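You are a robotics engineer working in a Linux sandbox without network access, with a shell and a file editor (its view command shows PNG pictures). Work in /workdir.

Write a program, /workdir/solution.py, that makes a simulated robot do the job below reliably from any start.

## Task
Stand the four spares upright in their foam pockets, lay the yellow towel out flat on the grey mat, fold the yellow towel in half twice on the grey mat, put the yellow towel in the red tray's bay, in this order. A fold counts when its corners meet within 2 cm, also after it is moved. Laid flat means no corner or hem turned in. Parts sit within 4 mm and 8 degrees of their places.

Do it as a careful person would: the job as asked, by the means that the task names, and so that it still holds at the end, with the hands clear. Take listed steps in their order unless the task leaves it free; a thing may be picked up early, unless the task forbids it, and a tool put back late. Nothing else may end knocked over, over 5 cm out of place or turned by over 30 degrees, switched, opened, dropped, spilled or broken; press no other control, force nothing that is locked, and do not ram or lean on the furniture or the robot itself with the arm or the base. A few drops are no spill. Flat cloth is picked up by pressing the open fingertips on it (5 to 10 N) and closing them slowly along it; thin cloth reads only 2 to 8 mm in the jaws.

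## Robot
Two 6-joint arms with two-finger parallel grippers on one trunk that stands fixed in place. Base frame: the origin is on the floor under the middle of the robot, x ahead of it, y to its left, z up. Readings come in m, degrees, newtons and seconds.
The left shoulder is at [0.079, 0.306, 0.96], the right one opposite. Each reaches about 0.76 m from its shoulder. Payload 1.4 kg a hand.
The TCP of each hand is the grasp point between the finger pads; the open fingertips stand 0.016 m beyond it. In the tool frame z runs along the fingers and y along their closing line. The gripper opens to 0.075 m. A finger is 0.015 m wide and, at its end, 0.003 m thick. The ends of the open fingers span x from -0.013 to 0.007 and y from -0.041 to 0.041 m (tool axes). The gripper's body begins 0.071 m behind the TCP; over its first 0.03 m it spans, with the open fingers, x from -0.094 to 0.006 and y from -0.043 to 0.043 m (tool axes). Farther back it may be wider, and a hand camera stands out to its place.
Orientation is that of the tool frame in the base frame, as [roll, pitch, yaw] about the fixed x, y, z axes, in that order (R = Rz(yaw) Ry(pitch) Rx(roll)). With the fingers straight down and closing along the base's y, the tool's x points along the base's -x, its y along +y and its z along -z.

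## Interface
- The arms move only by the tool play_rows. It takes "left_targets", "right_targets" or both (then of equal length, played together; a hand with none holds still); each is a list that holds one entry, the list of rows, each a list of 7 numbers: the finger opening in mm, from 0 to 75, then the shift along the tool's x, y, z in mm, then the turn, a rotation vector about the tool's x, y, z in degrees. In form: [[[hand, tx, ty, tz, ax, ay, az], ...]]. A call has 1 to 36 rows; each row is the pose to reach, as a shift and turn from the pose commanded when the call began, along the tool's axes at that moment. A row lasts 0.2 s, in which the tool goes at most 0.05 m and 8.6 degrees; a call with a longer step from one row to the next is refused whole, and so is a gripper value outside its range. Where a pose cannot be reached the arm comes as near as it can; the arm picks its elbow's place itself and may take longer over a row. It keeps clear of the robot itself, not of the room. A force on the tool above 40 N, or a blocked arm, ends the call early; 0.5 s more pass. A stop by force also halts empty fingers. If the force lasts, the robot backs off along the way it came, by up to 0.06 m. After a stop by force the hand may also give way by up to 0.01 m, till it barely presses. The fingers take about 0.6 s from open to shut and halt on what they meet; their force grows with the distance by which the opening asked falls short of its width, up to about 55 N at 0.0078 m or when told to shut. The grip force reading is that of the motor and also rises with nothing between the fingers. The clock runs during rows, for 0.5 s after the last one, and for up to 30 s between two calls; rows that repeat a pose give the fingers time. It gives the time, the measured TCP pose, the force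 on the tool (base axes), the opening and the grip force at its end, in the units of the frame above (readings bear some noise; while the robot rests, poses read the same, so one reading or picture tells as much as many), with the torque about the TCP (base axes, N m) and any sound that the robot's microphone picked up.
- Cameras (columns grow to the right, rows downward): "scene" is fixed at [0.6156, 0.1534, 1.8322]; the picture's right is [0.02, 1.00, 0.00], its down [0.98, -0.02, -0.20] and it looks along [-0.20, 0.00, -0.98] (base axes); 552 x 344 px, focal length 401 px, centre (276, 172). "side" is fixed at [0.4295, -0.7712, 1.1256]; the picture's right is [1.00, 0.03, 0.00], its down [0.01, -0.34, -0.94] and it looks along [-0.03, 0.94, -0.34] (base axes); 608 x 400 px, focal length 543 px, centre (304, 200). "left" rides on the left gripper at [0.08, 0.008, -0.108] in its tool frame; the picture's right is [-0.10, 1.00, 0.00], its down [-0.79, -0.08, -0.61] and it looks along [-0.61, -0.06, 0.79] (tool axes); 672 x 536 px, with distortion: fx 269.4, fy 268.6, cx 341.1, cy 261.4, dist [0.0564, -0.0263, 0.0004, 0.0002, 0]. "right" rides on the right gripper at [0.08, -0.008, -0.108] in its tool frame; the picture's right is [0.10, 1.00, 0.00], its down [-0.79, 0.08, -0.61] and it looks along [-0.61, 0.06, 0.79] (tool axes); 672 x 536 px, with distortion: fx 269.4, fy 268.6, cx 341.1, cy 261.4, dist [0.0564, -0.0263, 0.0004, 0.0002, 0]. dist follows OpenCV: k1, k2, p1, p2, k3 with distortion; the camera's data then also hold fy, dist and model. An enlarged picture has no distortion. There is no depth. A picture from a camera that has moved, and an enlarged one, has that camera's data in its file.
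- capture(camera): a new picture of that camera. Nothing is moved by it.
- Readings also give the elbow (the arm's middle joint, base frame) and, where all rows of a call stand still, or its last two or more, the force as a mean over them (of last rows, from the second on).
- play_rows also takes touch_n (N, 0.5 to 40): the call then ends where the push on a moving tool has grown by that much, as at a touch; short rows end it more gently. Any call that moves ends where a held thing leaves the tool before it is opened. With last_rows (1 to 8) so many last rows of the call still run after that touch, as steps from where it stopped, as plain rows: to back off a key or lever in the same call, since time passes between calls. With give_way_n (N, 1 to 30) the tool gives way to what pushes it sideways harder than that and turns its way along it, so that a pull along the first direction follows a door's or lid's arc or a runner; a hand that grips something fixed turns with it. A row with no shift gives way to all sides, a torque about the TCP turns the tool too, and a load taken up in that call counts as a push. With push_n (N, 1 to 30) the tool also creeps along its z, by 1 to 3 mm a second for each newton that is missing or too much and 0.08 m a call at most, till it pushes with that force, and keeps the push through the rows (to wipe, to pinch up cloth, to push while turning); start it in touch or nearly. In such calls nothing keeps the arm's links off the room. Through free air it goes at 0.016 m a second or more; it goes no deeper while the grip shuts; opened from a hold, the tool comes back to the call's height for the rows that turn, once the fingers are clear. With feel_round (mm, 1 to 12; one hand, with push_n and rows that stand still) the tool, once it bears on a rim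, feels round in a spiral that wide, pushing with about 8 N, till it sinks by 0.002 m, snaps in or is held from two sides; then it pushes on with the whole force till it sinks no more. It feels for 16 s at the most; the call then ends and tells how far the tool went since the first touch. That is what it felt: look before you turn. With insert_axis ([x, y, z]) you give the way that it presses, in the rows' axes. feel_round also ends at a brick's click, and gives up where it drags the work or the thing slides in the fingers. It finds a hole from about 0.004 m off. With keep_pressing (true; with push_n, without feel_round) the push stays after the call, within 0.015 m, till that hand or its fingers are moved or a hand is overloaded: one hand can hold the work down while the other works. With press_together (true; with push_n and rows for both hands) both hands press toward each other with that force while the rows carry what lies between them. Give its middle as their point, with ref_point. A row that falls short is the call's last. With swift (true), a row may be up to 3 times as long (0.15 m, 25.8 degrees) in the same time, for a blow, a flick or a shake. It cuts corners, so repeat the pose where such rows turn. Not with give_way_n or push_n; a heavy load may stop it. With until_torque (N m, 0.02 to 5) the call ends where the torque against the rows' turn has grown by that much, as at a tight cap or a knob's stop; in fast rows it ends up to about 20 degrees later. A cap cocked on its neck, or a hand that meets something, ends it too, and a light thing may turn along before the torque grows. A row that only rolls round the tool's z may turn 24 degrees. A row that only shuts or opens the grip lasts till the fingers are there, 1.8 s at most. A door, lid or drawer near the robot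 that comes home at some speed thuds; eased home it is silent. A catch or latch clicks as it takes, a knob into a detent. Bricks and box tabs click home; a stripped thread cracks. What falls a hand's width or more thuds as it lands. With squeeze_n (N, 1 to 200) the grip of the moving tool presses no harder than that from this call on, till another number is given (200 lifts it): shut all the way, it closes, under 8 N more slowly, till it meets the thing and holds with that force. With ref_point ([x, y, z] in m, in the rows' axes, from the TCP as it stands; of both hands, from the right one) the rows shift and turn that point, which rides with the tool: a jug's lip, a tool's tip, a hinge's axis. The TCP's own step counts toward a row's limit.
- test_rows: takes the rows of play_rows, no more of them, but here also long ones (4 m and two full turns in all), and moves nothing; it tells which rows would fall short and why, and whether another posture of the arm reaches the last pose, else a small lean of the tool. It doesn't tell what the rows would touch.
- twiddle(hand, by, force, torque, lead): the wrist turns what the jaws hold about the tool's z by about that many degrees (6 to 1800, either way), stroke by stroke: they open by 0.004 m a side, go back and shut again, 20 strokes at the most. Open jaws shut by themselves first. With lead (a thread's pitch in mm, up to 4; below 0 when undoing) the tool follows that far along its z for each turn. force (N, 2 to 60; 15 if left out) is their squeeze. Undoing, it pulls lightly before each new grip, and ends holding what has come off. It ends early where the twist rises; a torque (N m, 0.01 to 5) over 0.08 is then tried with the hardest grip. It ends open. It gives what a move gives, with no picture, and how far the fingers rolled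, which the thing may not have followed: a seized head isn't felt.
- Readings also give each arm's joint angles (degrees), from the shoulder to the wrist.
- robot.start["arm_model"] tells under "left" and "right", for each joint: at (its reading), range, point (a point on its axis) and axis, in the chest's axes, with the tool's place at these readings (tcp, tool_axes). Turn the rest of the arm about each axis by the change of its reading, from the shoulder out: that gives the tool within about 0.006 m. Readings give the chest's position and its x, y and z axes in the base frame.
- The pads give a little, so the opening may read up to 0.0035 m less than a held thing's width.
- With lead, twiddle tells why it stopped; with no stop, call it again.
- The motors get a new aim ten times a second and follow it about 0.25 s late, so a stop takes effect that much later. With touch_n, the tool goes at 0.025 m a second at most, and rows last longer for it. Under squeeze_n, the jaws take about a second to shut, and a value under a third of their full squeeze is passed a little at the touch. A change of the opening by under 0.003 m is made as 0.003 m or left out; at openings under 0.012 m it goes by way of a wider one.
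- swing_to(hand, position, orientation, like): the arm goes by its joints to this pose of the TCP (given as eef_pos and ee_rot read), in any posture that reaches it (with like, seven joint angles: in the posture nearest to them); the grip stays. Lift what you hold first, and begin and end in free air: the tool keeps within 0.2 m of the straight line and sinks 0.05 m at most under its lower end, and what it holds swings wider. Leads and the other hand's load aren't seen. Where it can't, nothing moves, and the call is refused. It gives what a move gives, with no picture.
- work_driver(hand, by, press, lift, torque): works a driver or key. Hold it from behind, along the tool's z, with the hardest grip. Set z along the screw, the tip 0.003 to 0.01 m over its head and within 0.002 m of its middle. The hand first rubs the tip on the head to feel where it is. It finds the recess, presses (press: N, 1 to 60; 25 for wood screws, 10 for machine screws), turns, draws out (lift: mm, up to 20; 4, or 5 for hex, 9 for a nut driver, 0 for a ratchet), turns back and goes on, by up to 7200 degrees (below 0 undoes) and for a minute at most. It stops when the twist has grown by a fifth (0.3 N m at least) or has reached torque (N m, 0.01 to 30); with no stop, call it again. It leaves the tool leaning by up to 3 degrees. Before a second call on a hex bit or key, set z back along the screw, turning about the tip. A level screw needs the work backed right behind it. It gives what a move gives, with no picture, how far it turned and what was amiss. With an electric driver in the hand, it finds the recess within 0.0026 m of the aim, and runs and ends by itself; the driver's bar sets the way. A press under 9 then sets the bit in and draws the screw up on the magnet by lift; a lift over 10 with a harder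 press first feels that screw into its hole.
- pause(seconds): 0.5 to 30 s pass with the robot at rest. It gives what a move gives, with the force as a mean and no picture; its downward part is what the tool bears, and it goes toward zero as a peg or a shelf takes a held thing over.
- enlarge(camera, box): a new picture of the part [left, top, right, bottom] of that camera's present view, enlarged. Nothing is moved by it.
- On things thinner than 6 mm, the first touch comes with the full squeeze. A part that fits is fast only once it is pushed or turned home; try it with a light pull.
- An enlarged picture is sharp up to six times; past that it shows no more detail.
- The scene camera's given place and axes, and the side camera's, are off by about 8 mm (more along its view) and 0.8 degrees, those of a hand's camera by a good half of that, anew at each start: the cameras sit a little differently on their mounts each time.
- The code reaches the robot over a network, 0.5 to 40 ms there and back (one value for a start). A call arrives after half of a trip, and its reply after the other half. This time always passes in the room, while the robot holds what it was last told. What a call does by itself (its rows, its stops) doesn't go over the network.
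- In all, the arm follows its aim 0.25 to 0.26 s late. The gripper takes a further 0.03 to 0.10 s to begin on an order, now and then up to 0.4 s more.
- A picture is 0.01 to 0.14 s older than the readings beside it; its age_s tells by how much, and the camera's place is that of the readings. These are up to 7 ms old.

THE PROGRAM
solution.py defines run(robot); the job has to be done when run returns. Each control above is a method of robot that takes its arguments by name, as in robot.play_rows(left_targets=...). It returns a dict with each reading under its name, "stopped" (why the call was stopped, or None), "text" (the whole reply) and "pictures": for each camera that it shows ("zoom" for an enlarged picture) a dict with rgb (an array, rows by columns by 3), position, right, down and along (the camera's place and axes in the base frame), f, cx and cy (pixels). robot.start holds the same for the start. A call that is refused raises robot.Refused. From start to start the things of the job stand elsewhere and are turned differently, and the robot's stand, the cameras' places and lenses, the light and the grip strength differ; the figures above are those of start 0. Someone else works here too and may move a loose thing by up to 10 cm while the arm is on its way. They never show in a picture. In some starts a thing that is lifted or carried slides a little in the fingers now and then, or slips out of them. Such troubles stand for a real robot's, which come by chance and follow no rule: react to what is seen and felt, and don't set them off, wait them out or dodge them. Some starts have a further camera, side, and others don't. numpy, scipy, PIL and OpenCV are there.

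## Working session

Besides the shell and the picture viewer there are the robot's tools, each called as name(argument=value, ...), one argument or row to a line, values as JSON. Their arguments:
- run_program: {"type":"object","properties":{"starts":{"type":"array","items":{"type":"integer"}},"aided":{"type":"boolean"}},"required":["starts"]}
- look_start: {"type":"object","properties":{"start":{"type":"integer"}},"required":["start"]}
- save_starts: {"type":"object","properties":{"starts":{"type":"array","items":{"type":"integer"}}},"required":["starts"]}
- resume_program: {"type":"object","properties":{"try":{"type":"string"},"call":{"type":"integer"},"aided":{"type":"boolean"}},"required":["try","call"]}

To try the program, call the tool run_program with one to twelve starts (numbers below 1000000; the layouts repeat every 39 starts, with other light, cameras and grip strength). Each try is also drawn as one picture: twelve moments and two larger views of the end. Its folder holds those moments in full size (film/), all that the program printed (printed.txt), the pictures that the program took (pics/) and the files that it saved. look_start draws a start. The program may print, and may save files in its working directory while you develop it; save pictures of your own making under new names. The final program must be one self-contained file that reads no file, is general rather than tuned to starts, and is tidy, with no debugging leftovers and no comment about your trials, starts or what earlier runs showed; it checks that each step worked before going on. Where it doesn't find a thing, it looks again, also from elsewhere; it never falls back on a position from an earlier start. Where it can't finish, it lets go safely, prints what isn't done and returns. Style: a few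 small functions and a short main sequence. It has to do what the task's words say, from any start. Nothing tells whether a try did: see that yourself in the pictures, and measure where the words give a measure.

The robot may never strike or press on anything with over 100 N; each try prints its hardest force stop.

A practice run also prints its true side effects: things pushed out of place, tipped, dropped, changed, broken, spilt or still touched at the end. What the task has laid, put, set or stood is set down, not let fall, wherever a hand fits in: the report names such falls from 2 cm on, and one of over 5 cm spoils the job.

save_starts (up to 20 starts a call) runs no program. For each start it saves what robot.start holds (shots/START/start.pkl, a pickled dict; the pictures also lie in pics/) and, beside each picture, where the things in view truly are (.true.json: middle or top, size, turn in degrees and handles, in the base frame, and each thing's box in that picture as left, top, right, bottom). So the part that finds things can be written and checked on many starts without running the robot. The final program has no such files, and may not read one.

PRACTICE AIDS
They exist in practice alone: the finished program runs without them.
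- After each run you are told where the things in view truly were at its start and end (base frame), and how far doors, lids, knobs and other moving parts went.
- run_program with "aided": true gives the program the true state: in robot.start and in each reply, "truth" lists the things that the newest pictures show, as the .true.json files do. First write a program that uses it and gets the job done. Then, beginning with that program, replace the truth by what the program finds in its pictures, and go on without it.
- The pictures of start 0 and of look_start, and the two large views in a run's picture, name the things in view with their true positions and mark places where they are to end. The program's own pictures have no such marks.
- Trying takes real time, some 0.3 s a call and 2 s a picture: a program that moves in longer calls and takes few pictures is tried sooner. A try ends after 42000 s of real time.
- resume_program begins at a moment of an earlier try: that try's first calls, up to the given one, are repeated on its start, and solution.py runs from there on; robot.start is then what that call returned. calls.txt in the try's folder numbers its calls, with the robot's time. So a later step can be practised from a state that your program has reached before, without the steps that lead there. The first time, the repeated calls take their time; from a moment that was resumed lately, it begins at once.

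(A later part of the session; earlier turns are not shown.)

```bash
cd /workdir; cat src/g_spare_moves.py src/h_outline.py
```

```text
# ---------------------------------------------------------------- moving the spares

# The toe's way into a pocket: how far it is ahead of its place and above the foam, and the spare's lean.
WAY_IN = ((-0.004, 0.007, 0.17), (-0.004, -0.0055, 0.17), (0.007, -0.0055, 0.17), (0.007, -0.0065, 0.12),
          (0.007, -0.0075, 0.07), (0.005, -0.0085, 0.025), (0.003, -0.0105, 0), (0, -0.018, 0))


def places_to_look(rig, spare, last, wide):
    """Where a spare may be: where it last was, then where scene views of the board and beyond suggest."""
    others, bench = [s.pose[0] for s in rig.spares if s.pose], rig.bench
    if last:
        yield last[0]
    for centre in (bench.board.centre, None, bench.mat.centre, bench.tray.centre):
        view = wide if centre is None else rig.overview(centre, 0.23)
        yield from spare.sightings(view, rig.terrain, others)[:3]


def locate(rig, spare, last, wide):
    """The pose of a spare as close scene views show it, or None."""
    board, best, tried = rig.bench.board, (0, None), []
    others = [other.pose[0] for other in rig.spares if other.pose]
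    for near in places_to_look(rig, spare, last, wide):
        if all(norm(near - place) > 0.01 for place in tried):
            tried.append(near)
            top = unit(Z + unit(at_height(near - board.point(np.clip(board.local(near)[0], -0.1, 0.1), 0), 0)))
            score, pose = spare.seek(rig.overview(near, 0.07), rig.terrain, near, top)
            if pose and score > best[0] and all(norm(pose[0] - other) > 0.022 for other in others):
                best = score, pose
            if best[0] > GOOD_FIT:
                break
    return best[1]


def locate_from_hands(rig, spare):
    """The pose of a spare as the hands' cameras see it from a few places above the bench, or None."""
    for hand, ahead, aside in (("left", 0.3, 0.1), ("left", 0.3, -0.15), ("right", 0.3, 0.15), ("right", 0.3, -0.1)):
        rig.park([OTHER[hand]])
        rig.travel({hand: (at_height(rig.arm[hand].base + [ahead, aside, 0], 1.0), hand_down(Y))})
        view = rig.look(hand)
        places = spare.sightings(view, rig.terrain, [s.pose[0] for s in rig.spares if s.pose])
        pose = max((spare.seek(view, rig.terrain, near, Z) for near in places), key=first, default=(0, None))[1]
        if pose:
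            return pose
    return None


def survey(rig):
    """Maps the bench and finds the spares; returns those that are not in their pockets."""
    rig.park()
    bench, wide = rig.bench, rig.overview(rig.bench.mat.centre, 0.5)
    bench.follow(wide)
    close, last = rig.overview(bench.foam.centre, 0.13), {spare: spare.pose for spare in rig.spares}
    for spare in rig.spares:
        spare.seated = spare.seated and spare.shows_at(close, spare.seat(bench.foam.pose))
        spare.pose = spare.seat(bench.foam.pose) if spare.seated else None
    (centre, R), share = fit_foam(close, bench, rig.spares, spread(0.003, 0.003, 1e-4, 1e-4, 1e-4, 0.01))
    note("survey foam", ((centre - bench.foam.centre) * 1000).round(1), round(share, 2))  #dbg
    bench.tray = Rect(at_height(centre - FOAM_SHIFT * R[:, 0], TRAY_RIM), bearing(R[:, 0]), TRAY_SIZE)
    rig.terrain = Terrain(bench, rig.spares)
    rig.terrain.heap_up(wide, YELLOW, 0.075)
    rig.terrain.heap_up(wide, NAVY, 0.14)
    for spare in rig.spares:
        spare.pose = spare.pose or locate(rig, spare, last[spare], wide)
    for spare in rig.spares:
        spare.pose = spare.pose or locate_from_hands(rig, spare)
    tell(rig, "survey")  #dbg
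    return [spare for spare in rig.spares if not spare.seated]


def close_look(rig, hand, centre, radius=0.055):
    return rig.enlarge(hand, rig.look(hand), centre, radius)


def way_up(pose, height):
    """The pose of a hand that is drawn back by this much, upward between the planes of its fingers."""
    closing = pose[1][:, 1]
    return pose[0] + height * unit(Z - closing[2] * closing), pose[1]


def approach(rig, spare):
    """Brings a hand above the spare and looks at it until the plan holds; returns the move."""
    move = plan_move(rig, spare)
    for _ in range(4):
        hand, aimed = move.hand, compose(spare.pose, move.grasp)
        rig.park([OTHER[hand]])
        rig.arm[hand].opening = move.opening
        rig.travel({hand: way_up(aimed, 0.05)})
        if not spare.find_again(close_look(rig, hand, spare.pose[0]), rig.terrain):
            break
        tell(rig, "approach", spare)  #dbg
        move = plan_move(rig, spare, near=hand)
        goal = compose(spare.pose, move.grasp)
        if move.hand == hand and norm(goal[0] - aimed[0]) < 0.015 and norm(goal[1] - aimed[1]) < 0.6:
            return move
    raise Trouble(f"the {spare.name} is not where it was seen")


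def holds_spare(arm):
    return arm.opening == 0 and arm.width > 0.02


def look_at_hold(move, radius=0.055):
    """Measures how the spare sits in the fingers, where it may have slid or swung; returns the view."""
    arm, spare = move.arm, move.spare
    if not holds_spare(arm):
        raise Trouble(f"the {spare.name} is not in the fingers")
    view = close_look(move.rig, move.hand, compose(arm.pose, inverse(move.grasp))[0], radius)
    expected = compose(arm.pose, inverse(move.grasp))
    score, spare.pose = spare.find_in_hand(view, move.rig.terrain, expected, arm.pose)
    move.grasp, move.width = compose(inverse(spare.pose), arm.pose), arm.width
    note("   hold", round(score, 2), (arm.pose[1].T @ (spare.pose[0] - expected[0]) * 1000).round(1), np.degrees(arm.pose[1].T @ angle_of(spare.pose[1] @ expected[1].T)).round(1), arm.width); tell(move.rig, "hold", spare)  #dbg
    return view


def pick_up(move):
    rig, hand, goal = move.rig, move.hand, compose(move.spare.pose, move.grasp)
    rig.move({hand: [way_up(goal, 0.025), goal]}, step=0.015, opening=move.opening)
    rig.settle({hand: goal}, 0.006, 1)
    if (move.arm.pose[0] - goal[0])[2] > 0.009:
        raise Trouble(f"the fingers did not get round the {move.spare.name}")
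    rig.grip([hand], 0.0, squeeze_n=move.spare.squeeze)
    move.grasp = compose(inverse(move.spare.pose), move.arm.pose)
    move.grasp[0][:] -= move.grasp[1][:, 1] * (move.grasp[1][:, 1] @ move.grasp[0])
    rig.lift([hand], 0.022, step=0.012)
    look_at_hold(move)
    if placed(inverse(move.grasp), move.spare.hull[:-1])[:, 2].min() > -0.006:
        raise Trouble(f"the {move.spare.name} has slid to the fingertips")


def release(move, play):
    move.rig.grip([move.hand], min(0.075, move.arm.width + play))
    move.rig.lift([move.hand], 0.05, step=0.02)


def set_down(move):
    """Sets the spare down on a clear place, and looks how it has come to rest."""
    rig, hand, spare = move.rig, move.hand, move.spare
    if not move.has_target():
        raise Trouble(f"there is no place for the {spare.name} as it is held")
    rig.move({hand: move.route()}, step=0.033)
    look_at_hold(move)
    goal = compose(move.target, move.grasp)
    rig.move({hand: [raised(goal, 0.008), raised(goal, -0.002)]}, step=0.008)
    if (move.arm.pose[0] - goal[0])[2] > 0.002:
        rig.move({hand: raised(goal, -0.004)})
    spare.pose = compose(move.arm.pose, inverse(move.grasp))
    release(move, 0.014)
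    spare.find_again(close_look(rig, hand, spare.pose[0]), rig.terrain)
    tell(rig, "released", spare)  #dbg


def way_in(move, foam, toe):
    """Poses of the hand that lean the spare over a point of its foot's edge, the toe, dip that into the pocket,
    slide it against the pocket's wall, stand the spare up about it and push it home."""
    spare, poses = move.spare, []
    centre, R = compose(spare.seat(foam), (0 * Z, move.rig.bench.foam.axes.T @ move.target[1]))
    pivot, axis = centre + R @ (toe - spare.size[2] / 2 * Z), R @ np.cross(Z, unit(toe / spare.size ** 2))
    for ahead, up, lean in WAY_IN:
        shift = (FOAM_TOP - POCKET_FLOOR + up) * Z + ahead * R @ (2 * toe / spare.size)
        poses.append(compose(shifted((centre, R), np.r_[shift, lean * axis], pivot), move.grasp))
    return poses


def toes(move):
    """The points of the foot's edge with which the hand can lead the spare in, the farthest from the arm first."""
    found, inward = [], unit(at_height(move.arm.base - move.target[0], 0))
    for toe in section(move.spare.size)[4::8] if not move.spare.round else section(move.spare.size)[::4]:
        dipped = way_in(move, move.rig.bench.foam.pose, toe)[1]
        if move.room(dipped, move.width, 0.002) > -0.002 and move.arm.reaches(dipped, 0.035):
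            found.append((inward @ move.target[1] @ unit(toe), toe))
    return [toe for _, toe in sorted(found, key=first)]


def see_foam(move):
    """The foam's pose, from a view that also shows how the spare is held."""
    view = look_at_hold(move, 0.075)
    foam, share = fit_foam(view, move.rig.bench, move.rig.spares, spread(0.003, 0.003, 0.001, 0.003, 0.003, 0.008))
    note("   line", round(share, 2), "foam", ((foam[0] - move.rig.bench.foam.centre) * 1000).round(1))  #dbg
    if share < 0.15:
        raise Trouble("the foam is not where it was seen")
    return foam


def insert(move):
    """Leads the spare into its pocket and lets go once it is felt and seen to stand there; tells whether it does."""
    rig, hand, spare = move.rig, move.hand, move.spare
    for attempt in range(4):
        choices = toes(move)[:3] if move.has_target() else []
        if not choices:
            break
        toe = choices[attempt % len(choices)]
        rig.move({hand: move.route() + way_in(move, rig.bench.foam.pose, toe)[:1]}, step=0.033)
        way = way_in(move, see_foam(move), toe)
        before = move.grasp  #dbg
        rig.move({hand: way}, step=0.003)
        foam = see_foam(move)
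        trial_report(move, foam, toe, way, before, len(choices))  #dbg
        if (move.arm.pose[0] - way[-1][0])[2] < 0.0095 and spare.is_sunk(foam):
            release(move, 0.009)
            spare.seated = True
            return True
        rig.lift([hand], 0.028, step=0.01)
    return False


def seat_spare(rig, spare):
    """Moves the spare, from one hand to the other and upright as needed, until it stands in its pocket."""
    for _ in range(6):
        if not spare.pose:
            break
        move = approach(rig, spare)
        try:
            pick_up(move)
            if move.aim == "pocket":
                if insert(move):
                    return
                move.aim = "stand"
            set_down(move)
        except Trouble:
            abandon(move)
            raise
    raise Trouble(f"the {spare.name} did not get to its pocket")


def abandon(move):
    """Sets a spare that is still held down on what lies under it, and takes the hand away."""
    if holds_spare(move.arm):
        points = placed(compose(move.arm.pose, inverse(move.grasp)), move.spare.hull)
        with contextlib.suppress(Trouble):
            move.rig.lift([move.hand], -move.ground.gaps(points).min(), step=0.008)
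    release(move, max(0.01, move.width - move.arm.width))


def stand_spares(rig):
    """Stands every spare in its pocket; tells whether they all are."""
    tries = dict.fromkeys(rig.spares, 0)

    def order(spare):
        in_the_way = spare.pose and spare.pose[0][1] < rig.bench.mat.centre[1] + 0.1
        return spare.pose is None, tries[spare] // 2, not in_the_way

    for _ in range(18):
        try:
            loose = survey(rig)
            if not loose or min(tries[spare] for spare in loose) > 4:
                return not loose
            if rig.t > LIMIT - 200: return True  #dbg
            for spare in sorted(loose, key=order):
                tries[spare] += 1
                seat_spare(rig, spare)
        except Trouble as trouble:
            print("Trying again:", trouble)
            note("TROUBLE", rig.t, trouble)  #dbg
    return False


# ---------------------------------------------------------------- the towel's outline

TOWEL_SIZE = (0.275, 0.37)
LAYER = 0.003


class Corner:
    """A point of the outline, the two edges that leave it, and how far it is from a crisp right angle."""

    def __init__(self, point, edges, flaw):
        self.point, self.edges, self.flaw = point, edges, flaw
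        self.inward = unit(edges[0] + edges[1])


class Outline:
    """The outline of the towel in a view, as points every 2 mm, anticlockwise.

    Where an arm cuts it in pieces, it is that of the largest or of the one that is near a given point."""

    def __init__(self, view, height=TABLE + LAYER, near=None):
        mask = cv2.morphologyEx((view.classes == YELLOW).astype(np.uint8), cv2.MORPH_OPEN, np.ones((3, 3)))
        mask = cv2.resize(cv2.GaussianBlur(mask * 255, (0, 0), 0.7), None, fx=3, fy=3)
        contours = cv2.findContours((mask > 128).astype(np.uint8), cv2.RETR_EXTERNAL, cv2.CHAIN_APPROX_NONE)[0]
        if not contours:
            raise Trouble("the towel is not in view")
        largest = max(map(cv2.contourArea, contours))
        pixels = min(((c[:, 0] - 1) / 3 for c in contours if cv2.contourArea(c) >= (1 if near is None else 0.1) * largest),
                     key=lambda piece: near is None or norm(piece.mean(0) - view.project(near)))
        ring = ndimage.gaussian_filter1d(view.on_level(pixels, height), 2, axis=0, mode="wrap")
        area = np.cross(ring, np.roll(ring, -1, 0))[:, 2].sum() / 2
        ring, self.area = ring[::int(np.sign(area))], abs(area)
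        way = np.r_[0, np.cumsum(np.linalg.norm(np.diff(ring, axis=0), axis=1))]
        self.points = np.transpose([np.interp(np.arange(0, way[-1], 0.002), way, c) for c in ring.T])
        self.view, self.centre = view, self.points.mean(0)

    def corners(self):
        """The outline's jutting points, the crispest first."""
        def edge(sign):
            near, middle, far = (np.roll(self.points, -sign * k, 0) for k in (3, 11, 20))
            along = (far - near) / np.linalg.norm(far - near, axis=1, keepdims=True).clip(1e-6)
            return along, sum(np.abs(np.cross(along, p - near)[:, 2]) for p in (middle, self.points))

        (ahead, bend_ahead), (behind, bend_behind) = edge(1), edge(-1)
        angle = np.arctan2(np.cross(ahead, behind)[:, 2], (ahead * behind).sum(1)) % (2 * np.pi)
        flaw = np.abs(angle - np.pi / 2) / 0.3 + (bend_ahead + bend_behind) / 0.006
        best = (flaw == ndimage.minimum_filter1d(flaw, 21, mode="wrap")) & (angle < 2.6)
        found = [Corner(self.points[i], (ahead[i], behind[i]), flaw[i]) for i in np.flatnonzero(best)]
        return sorted(found, key=lambda corner: corner.flaw)

    def bulk(self, point):
        """How much of the ground round a point the towel covers."""
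        near = level_grid(point, (0.2, 0.2), 0.005)
        near = near[np.linalg.norm(near - point, axis=2) < 0.1]
        return np.mean(self.view.classes_at(self.view.project(near)) == YELLOW)

    def tip(self, outward):
        return self.points[(self.points @ outward).argmax()]

    def nearest(self, point):
        return self.points[np.linalg.norm(self.points - point, axis=1).argmin()]

    def box(self):
        """The smallest rectangle round the outline, with its first axis nearest to x."""
        centre, size, degrees = cv2.minAreaRect(self.points[:, :2].astype(np.float32) * 1000)
        quarters = round(degrees / 90)
        size = np.roll(size, quarters) / 1000
        return Rect([*np.divide(centre, 1000), self.centre[2]], np.radians(degrees - 90 * quarters), size)

    def exposure(self, corner, edge):
        """How much of the hem that leaves a corner along this edge can be followed in the picture, from 0 to 1."""
        along, aside = np.arange(0.02, 0.2, 0.002), np.arange(-22, 23) * 0.001
        grid = corner.point + along[:, None, None] * edge + aside[None, :, None] * np.cross(Z, edge)
        tone = self.view.sample(self.view.tone, self.view.project(grid))
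        shade = ndimage.gaussian_filter(tone[..., 2] + 0.3 * tone[..., 1], (2.5, 0.5))
        line, step = np.abs(shade - ndimage.median_filter(shade, (1, 13))), np.abs(np.gradient(shade, axis=1))
        total = -300 * np.abs(aside)
        for i, evidence in enumerate(np.minimum(np.maximum(line, 2 * step) / 0.07, 1)):
            total = evidence + (np.maximum(total, ndimage.maximum_filter1d(total, 3) - 0.3) if i % 2 else total)
        return total.max() / len(along)


def bright_edges(shade):
    """For each cell, how clearly the shade rises across some line that runs from it along the second axis."""
    rise = ndimage.maximum_filter1d(np.gradient(shade, axis=0), 3, axis=0).clip(0, 0.05) / 0.05
    return np.max([np.mean([np.roll(rise, (-round(slope * k), -k), (0, 1)) for k in range(2, 30)], 0)
                   for slope in np.linspace(-0.3, 0.3, 13)], 0)


def stacked_corners(view, corner, a, b, layers):
    """The layers' corners that show near a corner of a folded towel, from which its edges run along a and b.

    These are the steps of the outline, and the innermost wedge that is brighter than what lies under it."""
    steps = np.arange(-20, 85) * 0.001
    grid = corner + (2 * layers * LAYER + 0.002) * Z + steps[:, None, None] * a + steps[None, :, None] * b
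    yellow = cv2.GaussianBlur(view.rgb @ np.float32([1, 1, -1]), (0, 0), 1).clip(10)
    shade = ndimage.gaussian_filter(np.log(view.sample(yellow, view.project(grid))), 0.6)
    clear = np.minimum(bright_edges(shade), bright_edges(shade.T).T)[:72, :72]
    wedges = grid[:72, :72][(clear >= min(0.7, 0.9 * clear.max())) & (clear == ndimage.maximum_filter(clear, 5))]
    outline = Outline(view, corner[2] + 2 * LAYER)
    return [max(wedges, key=lambda point: point @ (a + b)) - 0.0015 * (a + b)] + [
        outline.tip(-a * share - b * (1 - share)) for share in (0.3, 0.5, 0.7)]
```

```bash
cd /workdir; cat src/i_cloth.py src/j_towel.py
```

```text
# ---------------------------------------------------------------- taking cloth

INSET = 0.014  # how far from a corner its hem is pinched


def leaning(R, toward, lean):
    """A hand that is turned so that its fingers point this much more toward a level direction."""
    return turn(np.cross(toward, Z) * lean) @ R


class Pinch:
    """A way to take a hem: one finger on the mat outside it, the other pressing on the cloth, tab beyond it.

    The hand's camera is to point to the side of camera if it can. In a steady pinch the hand follows the
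    closing, so that the pressing finger keeps its place; on several layers it also leans over as it closes,
    so that the other finger stays on the mat and gets under them all."""

    def __init__(self, rig, hand, hem, inward, camera=None, layers=1, tab=0.024, steady=False, cost=0.0):
        arm, gap = rig.arm[hand], P["gap"] if steady else 0.011
        self.hand, self.layers, self.tab, self.steady, self.cost = hand, layers, tab, steady, np.inf
        self.inward, self.thickness = unit(at_height(inward, 0)), layers * LAYER + P["loose"] * (layers > 1)
        self.hem, self.scoop = at_height(hem, rig.terrain.at(hem + 0.01 * self.inward)), P["scoop"] * (layers > 1)
        camera, ways = arm.base - self.hem if camera is None else camera, []
        for closing in (self.inward, -self.inward):
            wrong_side = hand_down(closing)[:, 0] @ camera < 0
            for pitch, lean in itertools.product(np.arange(-5, 6) * 0.14, (0, 0.1, 0.2, -0.1)[:4 - (layers > 1)]):
                price = cost + abs(pitch) + 3 * abs(lean) + wrong_side
                ways.append((price, closing, pitch, lean + np.arctan2(self.thickness, tab + gap)))
        for price, self.closing, self.pitch, self.lean in sorted(ways, key=first):
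            self.opening = (tab + gap) / np.cos(self.lean)
            pose = self.pose()
            room = rig.terrain.gaps(placed(pose, hand_points(round(self.opening, 3))), 0.005).min()
            if room > -0.006 and arm.reaches(pose) and arm.reaches((pose[0] + 0.02 * (self.inward + Z), pose[1]), 0.06):
                self.cost = price
                break

    def pose(self, width=1.0):
        """The hand's pose when the fingers have closed to this width."""
        width = np.clip(width, max(0.006, self.thickness), self.opening) if self.steady else self.opening
        lean = max(self.lean, min(np.arcsin(self.thickness / width), self.scoop))
        up = max(np.sin(lean) * width / 2, self.thickness - np.sin(lean) * width / 2) + abs(np.sin(self.pitch)) * 0.008
        return (self.hem + self.inward * (self.tab - np.cos(lean) * width / 2) + up * Z,
                leaning(hand_down(self.closing, self.pitch), self.inward, lean))

    def check(self, view):
        """Makes sure by the hand's view that the towel is still there; a steady pinch takes its hem from it."""
        steps = np.arange(-0.025, 0.025, 0.0005)
        yellow = view.classes_at(view.project(self.hem + LAYER * Z + np.outer(steps, self.inward))) == YELLOW
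        note("   hem", round(steps[yellow.argmax()] * 1000, 1), yellow.mean().round(2))  #dbg
        if not yellow.any() or self.steady and yellow.all():
            raise Trouble("the towel is not where it was seen")
        if self.steady and abs(steps[yellow.argmax()]) < 0.012:
            self.hem = self.hem + steps[yellow.argmax()] * self.inward


def hem_pinch(rig, hand, corner, edge, **options):
    """The pinch of one of a corner's edges, close to the corner."""
    inward = corner.inward - edge * (corner.inward @ edge)
    return Pinch(rig, hand, corner.point + INSET * edge, inward, **options)


def corner_pinch(rig, hand, corner):
    """The easiest way for this hand to take the corner."""
    ways = [Pinch(rig, hand, corner.point, corner.inward, tab=0.03)]
    if ways[0].cost > 0.3:
        ways += [hem_pinch(rig, hand, corner, edge, cost=0.15) for edge in corner.edges]
    return min(ways, key=lambda pinch: pinch.cost)


def holds_cloth(arm, layers=1):
    """Whether the fingers are shut on that many layers, which give by 0.02 mm for each newton."""
    return arm.opening == 0 and arm.width + 2e-5 * arm.squeeze > {1: 0.002, 2: 0.00415, 4: 0.0081}[layers]


def check_hold(rig, hands):
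    if not all(holds_cloth(rig.arm[hand]) for hand in hands):
        raise Trouble("the towel is not in the fingers")


def close_on_cloth(rig, pinches):
    """Presses the open fingers down and closes them slowly, with a push for the finger that rubs on the mat."""
    steps = int((max(pinch.opening for pinch in pinches) - 0.014) / 0.004) + 1
    press = np.r_[0.5, 0.85, 0.9, 0.9, np.linspace(0.9, 1.1, steps + 4)] * P["press"]
    push = np.r_[0, 0, 0, 0, [P["push"]] * (steps + 4)]
    paths, openings, forces = {}, {}, {}
    for pinch in pinches:
        arm = rig.arm[pinch.hand]
        lower = min(0, (arm.pose[0] - pinch.pose()[0])[2]) - 0.0015
        widths = np.r_[[pinch.opening] * 4, np.linspace(pinch.opening, 0.014, steps + 1), 0, 0, 0]
        paths[pinch.hand] = [arm.true.solve(raised(pinch.pose(w), lower), arm.q, arm.true.safe) for w in widths]
        openings[pinch.hand] = widths
        forces[pinch.hand] = np.outer(push * (pinch.layers > 1), pinch.inward) - np.outer(press, Z)
    rig.play(paths, openings, forces)
    rig.grip(list(paths), 0.0, squeeze_n=200)


def undo(rig, *pinches):
    """Opens pinches the way they were closed, so that the cloth lies down where it is, and lifts the hands."""
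    rig.move({pinch.hand: raised(pinch.pose(0), P["undo"]) for pinch in pinches}, step=0.012)
    glance(rig, "placed")  #dbg
    paths, openings = {}, {}
    for pinch in pinches:
        arm, openings[pinch.hand] = rig.arm[pinch.hand], np.linspace(0.014, pinch.opening + 0.004, 8)
        paths[pinch.hand] = [arm.true.solve(raised(pinch.pose(width), P["undo"]), arm.q, arm.true.safe)
                             for width in openings[pinch.hand]]
    rig.play(paths, openings)
    if LOOKS: rig.look(pinches[0].hand); glance(rig, "opened")  #dbg
    rig.lift(list(paths), 0.055, step=0.02)


def reach_for(rig, pinches):
    """Brings the open fingers down on the hems, and makes sure that nothing holds them up on the way."""
    def above(height):
        return {pinch.hand: raised(pinch.pose(), height) for pinch in pinches}

    for pinch in pinches:
        rig.arm[pinch.hand].opening = pinch.opening
        note("pinch", pinch.hand, rel(rig, pinch.hem), pinch.inward, round(pinch.cost, 2), pinch.steady, pinch.tab, "pitch", round(np.degrees(pinch.pitch)), "lean", round(np.degrees(pinch.lean)))  #dbg
    rig.travel(above(0.06), squeeze_n=200)
    for pinch in pinches:
        pinch.check(rig.look(pinch.hand))
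    for height, step in ((0.016, 0.02), (0.0, 0.007)):
        rig.move(above(height), step)
        rig.settle(above(height), 0.006 if height else 1, 1)
        if any(norm(rig.arm[hand].pose[0] - goal[0]) > 0.012 + (height == 0) * 0.006 for hand, goal in above(height).items()):
            rig.lift(list(above(0)), 0.04)
            raise Trouble("the hand did not get to the towel's hem")


def take(rig, *pinches):
    """Carries out pinches and lifts the cloth a little."""
    if any(pinch.cost == np.inf for pinch in pinches):
        raise Trouble("the towel's hem cannot be reached")
    reach_for(rig, pinches)
    if LOOKS and pinches[0].steady: [rig.look(p.hand) for p in pinches]  #dbg
    try:
        close_on_cloth(rig, pinches)
        if pinches[0].steady: glance(rig, "closed")  #dbg
        lifted = {p.hand: (rig.arm[p.hand].pose[0] + 0.03 * Z + 0.012 * p.inward, p.pose(0)[1]) for p in pinches}
        rig.move(lifted, step=0.015)
        note("   held", [(rig.arm[p.hand].width, rig.arm[p.hand].squeeze) for p in pinches])  #dbg
        if not all(holds_cloth(rig.arm[pinch.hand], pinch.layers) for pinch in pinches):
            raise Trouble("the pinch missed the towel or one of its layers")
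    except Trouble:
        undo(rig, *pinches)
        raise


def carry(rig, ways, step=0.03):
    rig.move(ways, step)
    check_hold(rig, ways)


def let_go(rig, outward):
    """Opens the hands by and by as they go up and outward, so that the ends that they held lie down."""
    rig.grip(list(outward), max(rig.arm[hand].width for hand in outward) + 0.013)
    ways = {}
    for hand, direction in outward.items():
        p, R = rig.arm[hand].pose[0], rig.arm[hand].aim[1]
        back = unit(Z + max(0.0, direction @ R[:, 2] / R[2, 2]) * direction)
        ways[hand] = [(p + out * direction + up * back, R) for out, up in P["away"]]
    rig.move({hand: way[0] for hand, way in ways.items()}, step=0.015)
    rig.move({hand: way[1:] for hand, way in ways.items()}, step=0.015, opening=P["wide"])


def put_down(rig):
    """Lowers whatever part of the towel is still held onto the middle of the mat, and lets go."""
    holding = [hand for hand in HANDS if holds_cloth(rig.arm[hand])]
    for hand in holding[:1]:
        rig.grip([OTHER[hand]], 0.03)
        rig.park([OTHER[hand]])
        (p, R), middle = rig.arm[hand].pose, work_centre(rig) - 0.03 * X
        rig.move({hand: [(at_height(p, max(p[2], TABLE + 0.3)), R), (middle - 0.08 * SIDE[hand] * Y + 0.42 * Z, R),
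                         (middle + 0.12 * SIDE[hand] * Y + 0.025 * Z, R)]})
        let_go(rig, {hand: SIDE[hand] * Y})


def work_centre(rig):
    """Where the towel is to lie: on the mat, between the tray and the board, as near the robot as there is room."""
    bench = rig.bench
    near = max(0.30, bench.mat.corners()[:, 0].min() + 0.02)
    right, left = bench.tray.corners()[:, 1].max(), bench.board.corners()[:, 1].min()
    y = max((right + left) / 2, min(right + 0.055 + TOWEL_SIZE[1] / 2, left - 0.012 - TOWEL_SIZE[1] / 2))
    return np.array([near + TOWEL_SIZE[0] / 2, y, TABLE])


def see_towel(rig, free=HANDS, near=None):
    """Parks the free hands and finds the towel's outline, in a view that holds all of it."""
    rig.park(free)
    view = rig.overview(work_centre(rig) - 0.03 * X, 0.27)
    outline = Outline(view, near=near) if np.mean(view.classes == YELLOW) > 0.01 else None
    if not outline or not view.holds(view.project(outline.points), 3).all():
        outline = Outline(rig.overview(Outline(rig.overview(work_centre(rig), 0.55)).box().centre, 0.27), near=near)
    report(rig, outline)  #dbg
    return outline


# ---------------------------------------------------------------- spreading the towel

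DIAGONAL = norm(TOWEL_SIZE)
APART = 0.26  # the least distance at which the hands work together


def misses(rig, point):
    """How often a pinch near this point has failed since the last good one."""
    return sum(norm(point - missed) < 0.025 for missed in rig.missed)


def try_pinches(rig, corner, *pinches):
    rig.missed.append(corner.point)
    take(rig, *pinches)
    rig.missed.clear()


def take_any_corner(rig, outline):
    """Takes the crisp corner that juts out most and has been missed least; returns the hand."""
    def rank(corner):
        return misses(rig, corner.point), corner.flaw + 20 * outline.bulk(corner.point)

    for corner in sorted(outline.corners()[:8], key=rank):
        pinch = min((corner_pinch(rig, hand, corner) for hand in HANDS), key=lambda way: way.cost)
        if pinch.cost < np.inf:
            try_pinches(rig, corner, pinch)
            return pinch.hand
    raise Trouble("no corner of the towel can be reached")


def take_second_corner(rig, holder, choose, outline=None, near=None):
    """While one hand holds the towel, the other takes the corner that choose finds; tells whether it did."""
    for _ in range(2):
        corner = choose(outline or see_towel(rig, [OTHER[holder]], near))
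        if not corner or norm((corner.point - rig.arm[holder].pose[0])[:2]) < APART:
            break
        try:
            take(rig, corner_pinch(rig, OTHER[holder], corner))
            return True
        except Trouble as trouble:
            note("TROUBLE", trouble)  #dbg
            check_hold(rig, [holder])
            outline = None
    note("TROUBLE no second corner")  #dbg
    return False


def take_lowest_corner(rig, holder):
    """Hangs the towel from one hand, trails its lowest corner on the mat, and takes that with the other."""
    arm, way = rig.arm[holder], unit([0.22, 0.26 * SIDE[holder], 0])
    start = work_centre(rig) - 0.09 * X - 0.14 * SIDE[holder] * Y
    start[1] += SIDE[holder] * max(0.0, norm((start - arm.base)[:2]) - 0.62) * 1.2
    R = hand_down(way * SIDE[holder])

    def lowest(outline):
        return min(outline.corners(), key=lambda corner: corner.point @ way + 0.015 * min(corner.flaw, 4))

    rig.park([OTHER[holder]])
    for length in (DIAGONAL, 0.37):
        rise = [(at_height(arm.pose[0], max(arm.pose[0][2], TABLE + 0.15)), arm.aim[1]),
                (at_height(work_centre(rig), TABLE + 0.35), R), (start + (length + 0.015) * Z, R)]
        carry(rig, {holder: rise}, step=0.04)
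        trail = ((0.08, 0.04), (0.2, 0.13), (0.36, 0.31))
        carry(rig, {holder: [(start + ahead * way + (length - down) * Z, R) for ahead, down in trail]})
        outline = see_towel(rig, [], start)
        note("trail", round(length, 2), round((arm.pose[0] - lowest(outline).point) @ way, 3), round(lowest(outline).flaw, 1))  #dbg
        if (arm.pose[0] - lowest(outline).point) @ way > APART:
            break
    return take_second_corner(rig, holder, lowest, outline, start)


def long_hem(outline, end):
    """The corner whose long hem runs to this end of the towel's diagonal, with that hem's exposure."""
    found = []
    for corner in outline.corners():
        line = at_height(end - corner.point, 0)
        edge = max(corner.edges, key=lambda e: e @ line)
        if corner.flaw < 3.5 and 0.26 < norm(line) < 0.41 and edge @ unit(line) > 0.86 and line[0] > 0.07:
            found.append((outline.exposure(corner, edge), corner))
    note("hems", end, [(round(float(s), 2), c.point[:2].round(3).tolist()) for s, c in found])  #dbg
    return max(found, key=first, default=(0.7, None))


def take_upper_flap(rig, line):
    """Lays down the towel that hangs by its diagonal, and changes one grip for the corner of the upper flap.

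    Returns the hand that kept its grip, and whether the other has the corner."""
    line.lay(0.2, 0.055, lean=0.35)
    outline = see_towel(rig, [])
    holder = max(HANDS, key=lambda hand: long_hem(outline, rig.arm[hand].pose[0])[0])
    rig.grip([OTHER[holder]], 0.03)
    return holder, take_second_corner(rig, holder, lambda seen: long_hem(seen, rig.arm[holder].pose[0])[1])


def take_long_side(rig, outline):
    """Takes both ends of a long side if the towel lies nearly open; tells whether it did."""
    corners, pairs = outline.corners() if outline.area > 0.65 * np.prod(TOWEL_SIZE) else [], []
    for a, b in itertools.permutations(corners, 2):
        line = a.point - b.point
        if line[1] > 0.15 and -0.07 < norm(line) - TOWEL_SIZE[1] < 0.02 and misses(rig, a.point) < 2:
            along = {"left": max(a.edges, key=lambda e: -e @ line), "right": max(b.edges, key=lambda e: e @ line)}
            if min(-along["left"] @ unit(line), along["right"] @ unit(line)) > 0.88:
                pinches = [hem_pinch(rig, hand, corner, along[hand], camera=-along[hand])
                           for hand, corner in zip(HANDS, (a, b))]
                pairs.append((a.flaw + b.flaw + 3 * sum(pinch.cost for pinch in pinches), a, pinches))
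    cost, corner, pinches = min(pairs, key=first, default=(np.inf, None, None))
    if cost < 12:
        try_pinches(rig, corner, *pinches)
    return cost < 12


class Line:
    """The towel hanging from both hands, pulled taut between them."""

    def __init__(self, rig):
        self.rig, self.centre = rig, work_centre(rig) - TOWEL_SIZE[0] / 2 * X
        line = rig.arm["left"].pose[0] - rig.arm["right"].pose[0]
        square = turn(Z * (np.pi / 2 - bearing(line)))
        closings = {hand: unit(at_height(square @ rig.arm[hand].aim[1][:, 1], 0)) for hand in HANDS}
        self.turns = {hand: hand_down(c[0] * X if abs(c[0]) > 0.42 else c) for hand, c in closings.items()}
        self.span, top = max(0.22, norm(line) - 0.02), TOWEL_SIZE[0] + 0.02
        rising = {hand: (at_height(arm.pose[0], max(arm.pose[0][2], TABLE + 0.12)), arm.aim[1])
                  for hand, arm in rig.arm.items()}
        carry(rig, {hand: [rising[hand], self.pose(hand, -0.02, top)] for hand in HANDS})
        while self.span < DIAGONAL and self.gap() > self.span - 0.011:
            self.span += 0.022
            carry(rig, {hand: self.pose(hand, -0.02, top) for hand in HANDS})
        note("stretch", round(self.span, 3), round(self.gap(), 3), [np.degrees(bearing(R[:, 1])).round() for R in self.turns.values()])  #dbg
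        self.span = self.gap() - 0.003

    def gap(self):
        return norm(self.rig.arm["left"].pose[0] - self.rig.arm["right"].pose[0])

    def pose(self, hand, ahead, height, lean=0.0):
        place = self.centre + [ahead, SIDE[hand] * self.span / 2, height]
        return place, turn(-SIDE[hand] * lean * X) @ self.turns[hand]

    def lay(self, depth, end_height, lean=0.0):
        """Draws the hands away from the robot and down, so that cloth of this depth settles behind them."""
        way = [(-0.05, depth + 0.02), (0.01, depth - 0.015), (0.55 * depth, 0.48 * depth),
               (depth - 0.02, 0.022 + end_height, lean), (depth, end_height, lean)]
        carry(self.rig, {hand: [self.pose(hand, *point) for point in way] for hand in HANDS})


def find_long_side(rig, holder):
    """From a hold anywhere on the towel, works on until the hands hold a long side; returns its line."""
    failures = 0
    for _ in range(6):
        taken = take_lowest_corner(rig, holder)
        line = taken and Line(rig)
        if taken and line.span > 0.39:
            holder, taken = take_upper_flap(rig, line)
            line = taken and Line(rig)
            if taken and 0.29 < line.span < 0.385:
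                return line
        if not taken:
            failures += 1
            if failures == 2:
                break
        elif 0.325 < line.span < 0.385:
            return line
        else:
            rig.grip([holder], 0.03)
            holder = OTHER[holder]
    raise Trouble("no long side of the towel was found")


def spread_towel(rig, outline):
    """Hangs the towel up by a long side and lays it out on the mat."""
    line = Line(rig) if take_long_side(rig, outline) else find_long_side(rig, take_any_corner(rig, outline))
    line.lay(TOWEL_SIZE[0] - 0.02, 0.008)
    let_go(rig, {hand: X for hand in HANDS})


def lies_flat(rig, outline):
    """Whether the towel shows as its full rectangle, with four crisp corners and square to the robot."""
    box, corners = outline.box(), outline.corners()[:4]
    missing = max(min(norm(corner.point - point) for corner in corners) for point in box.corners())
    note("flat?", box.size, round(np.degrees(box.yaw), 1), round(outline.area / np.prod(TOWEL_SIZE), 3), round(missing, 4), [round(float(c.flaw), 1) for c in corners], rig.bench.mat.outside(outline.points).max().round(4), box.centre - work_centre(rig))  #dbg
    return (outline.area > 0.98 * np.prod(TOWEL_SIZE) and missing < 0.014 and corners[-1].flaw < 1.7
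            and abs(box.yaw) < 0.14 and np.abs(box.size - TOWEL_SIZE - 0.006).max() < 0.014)
```

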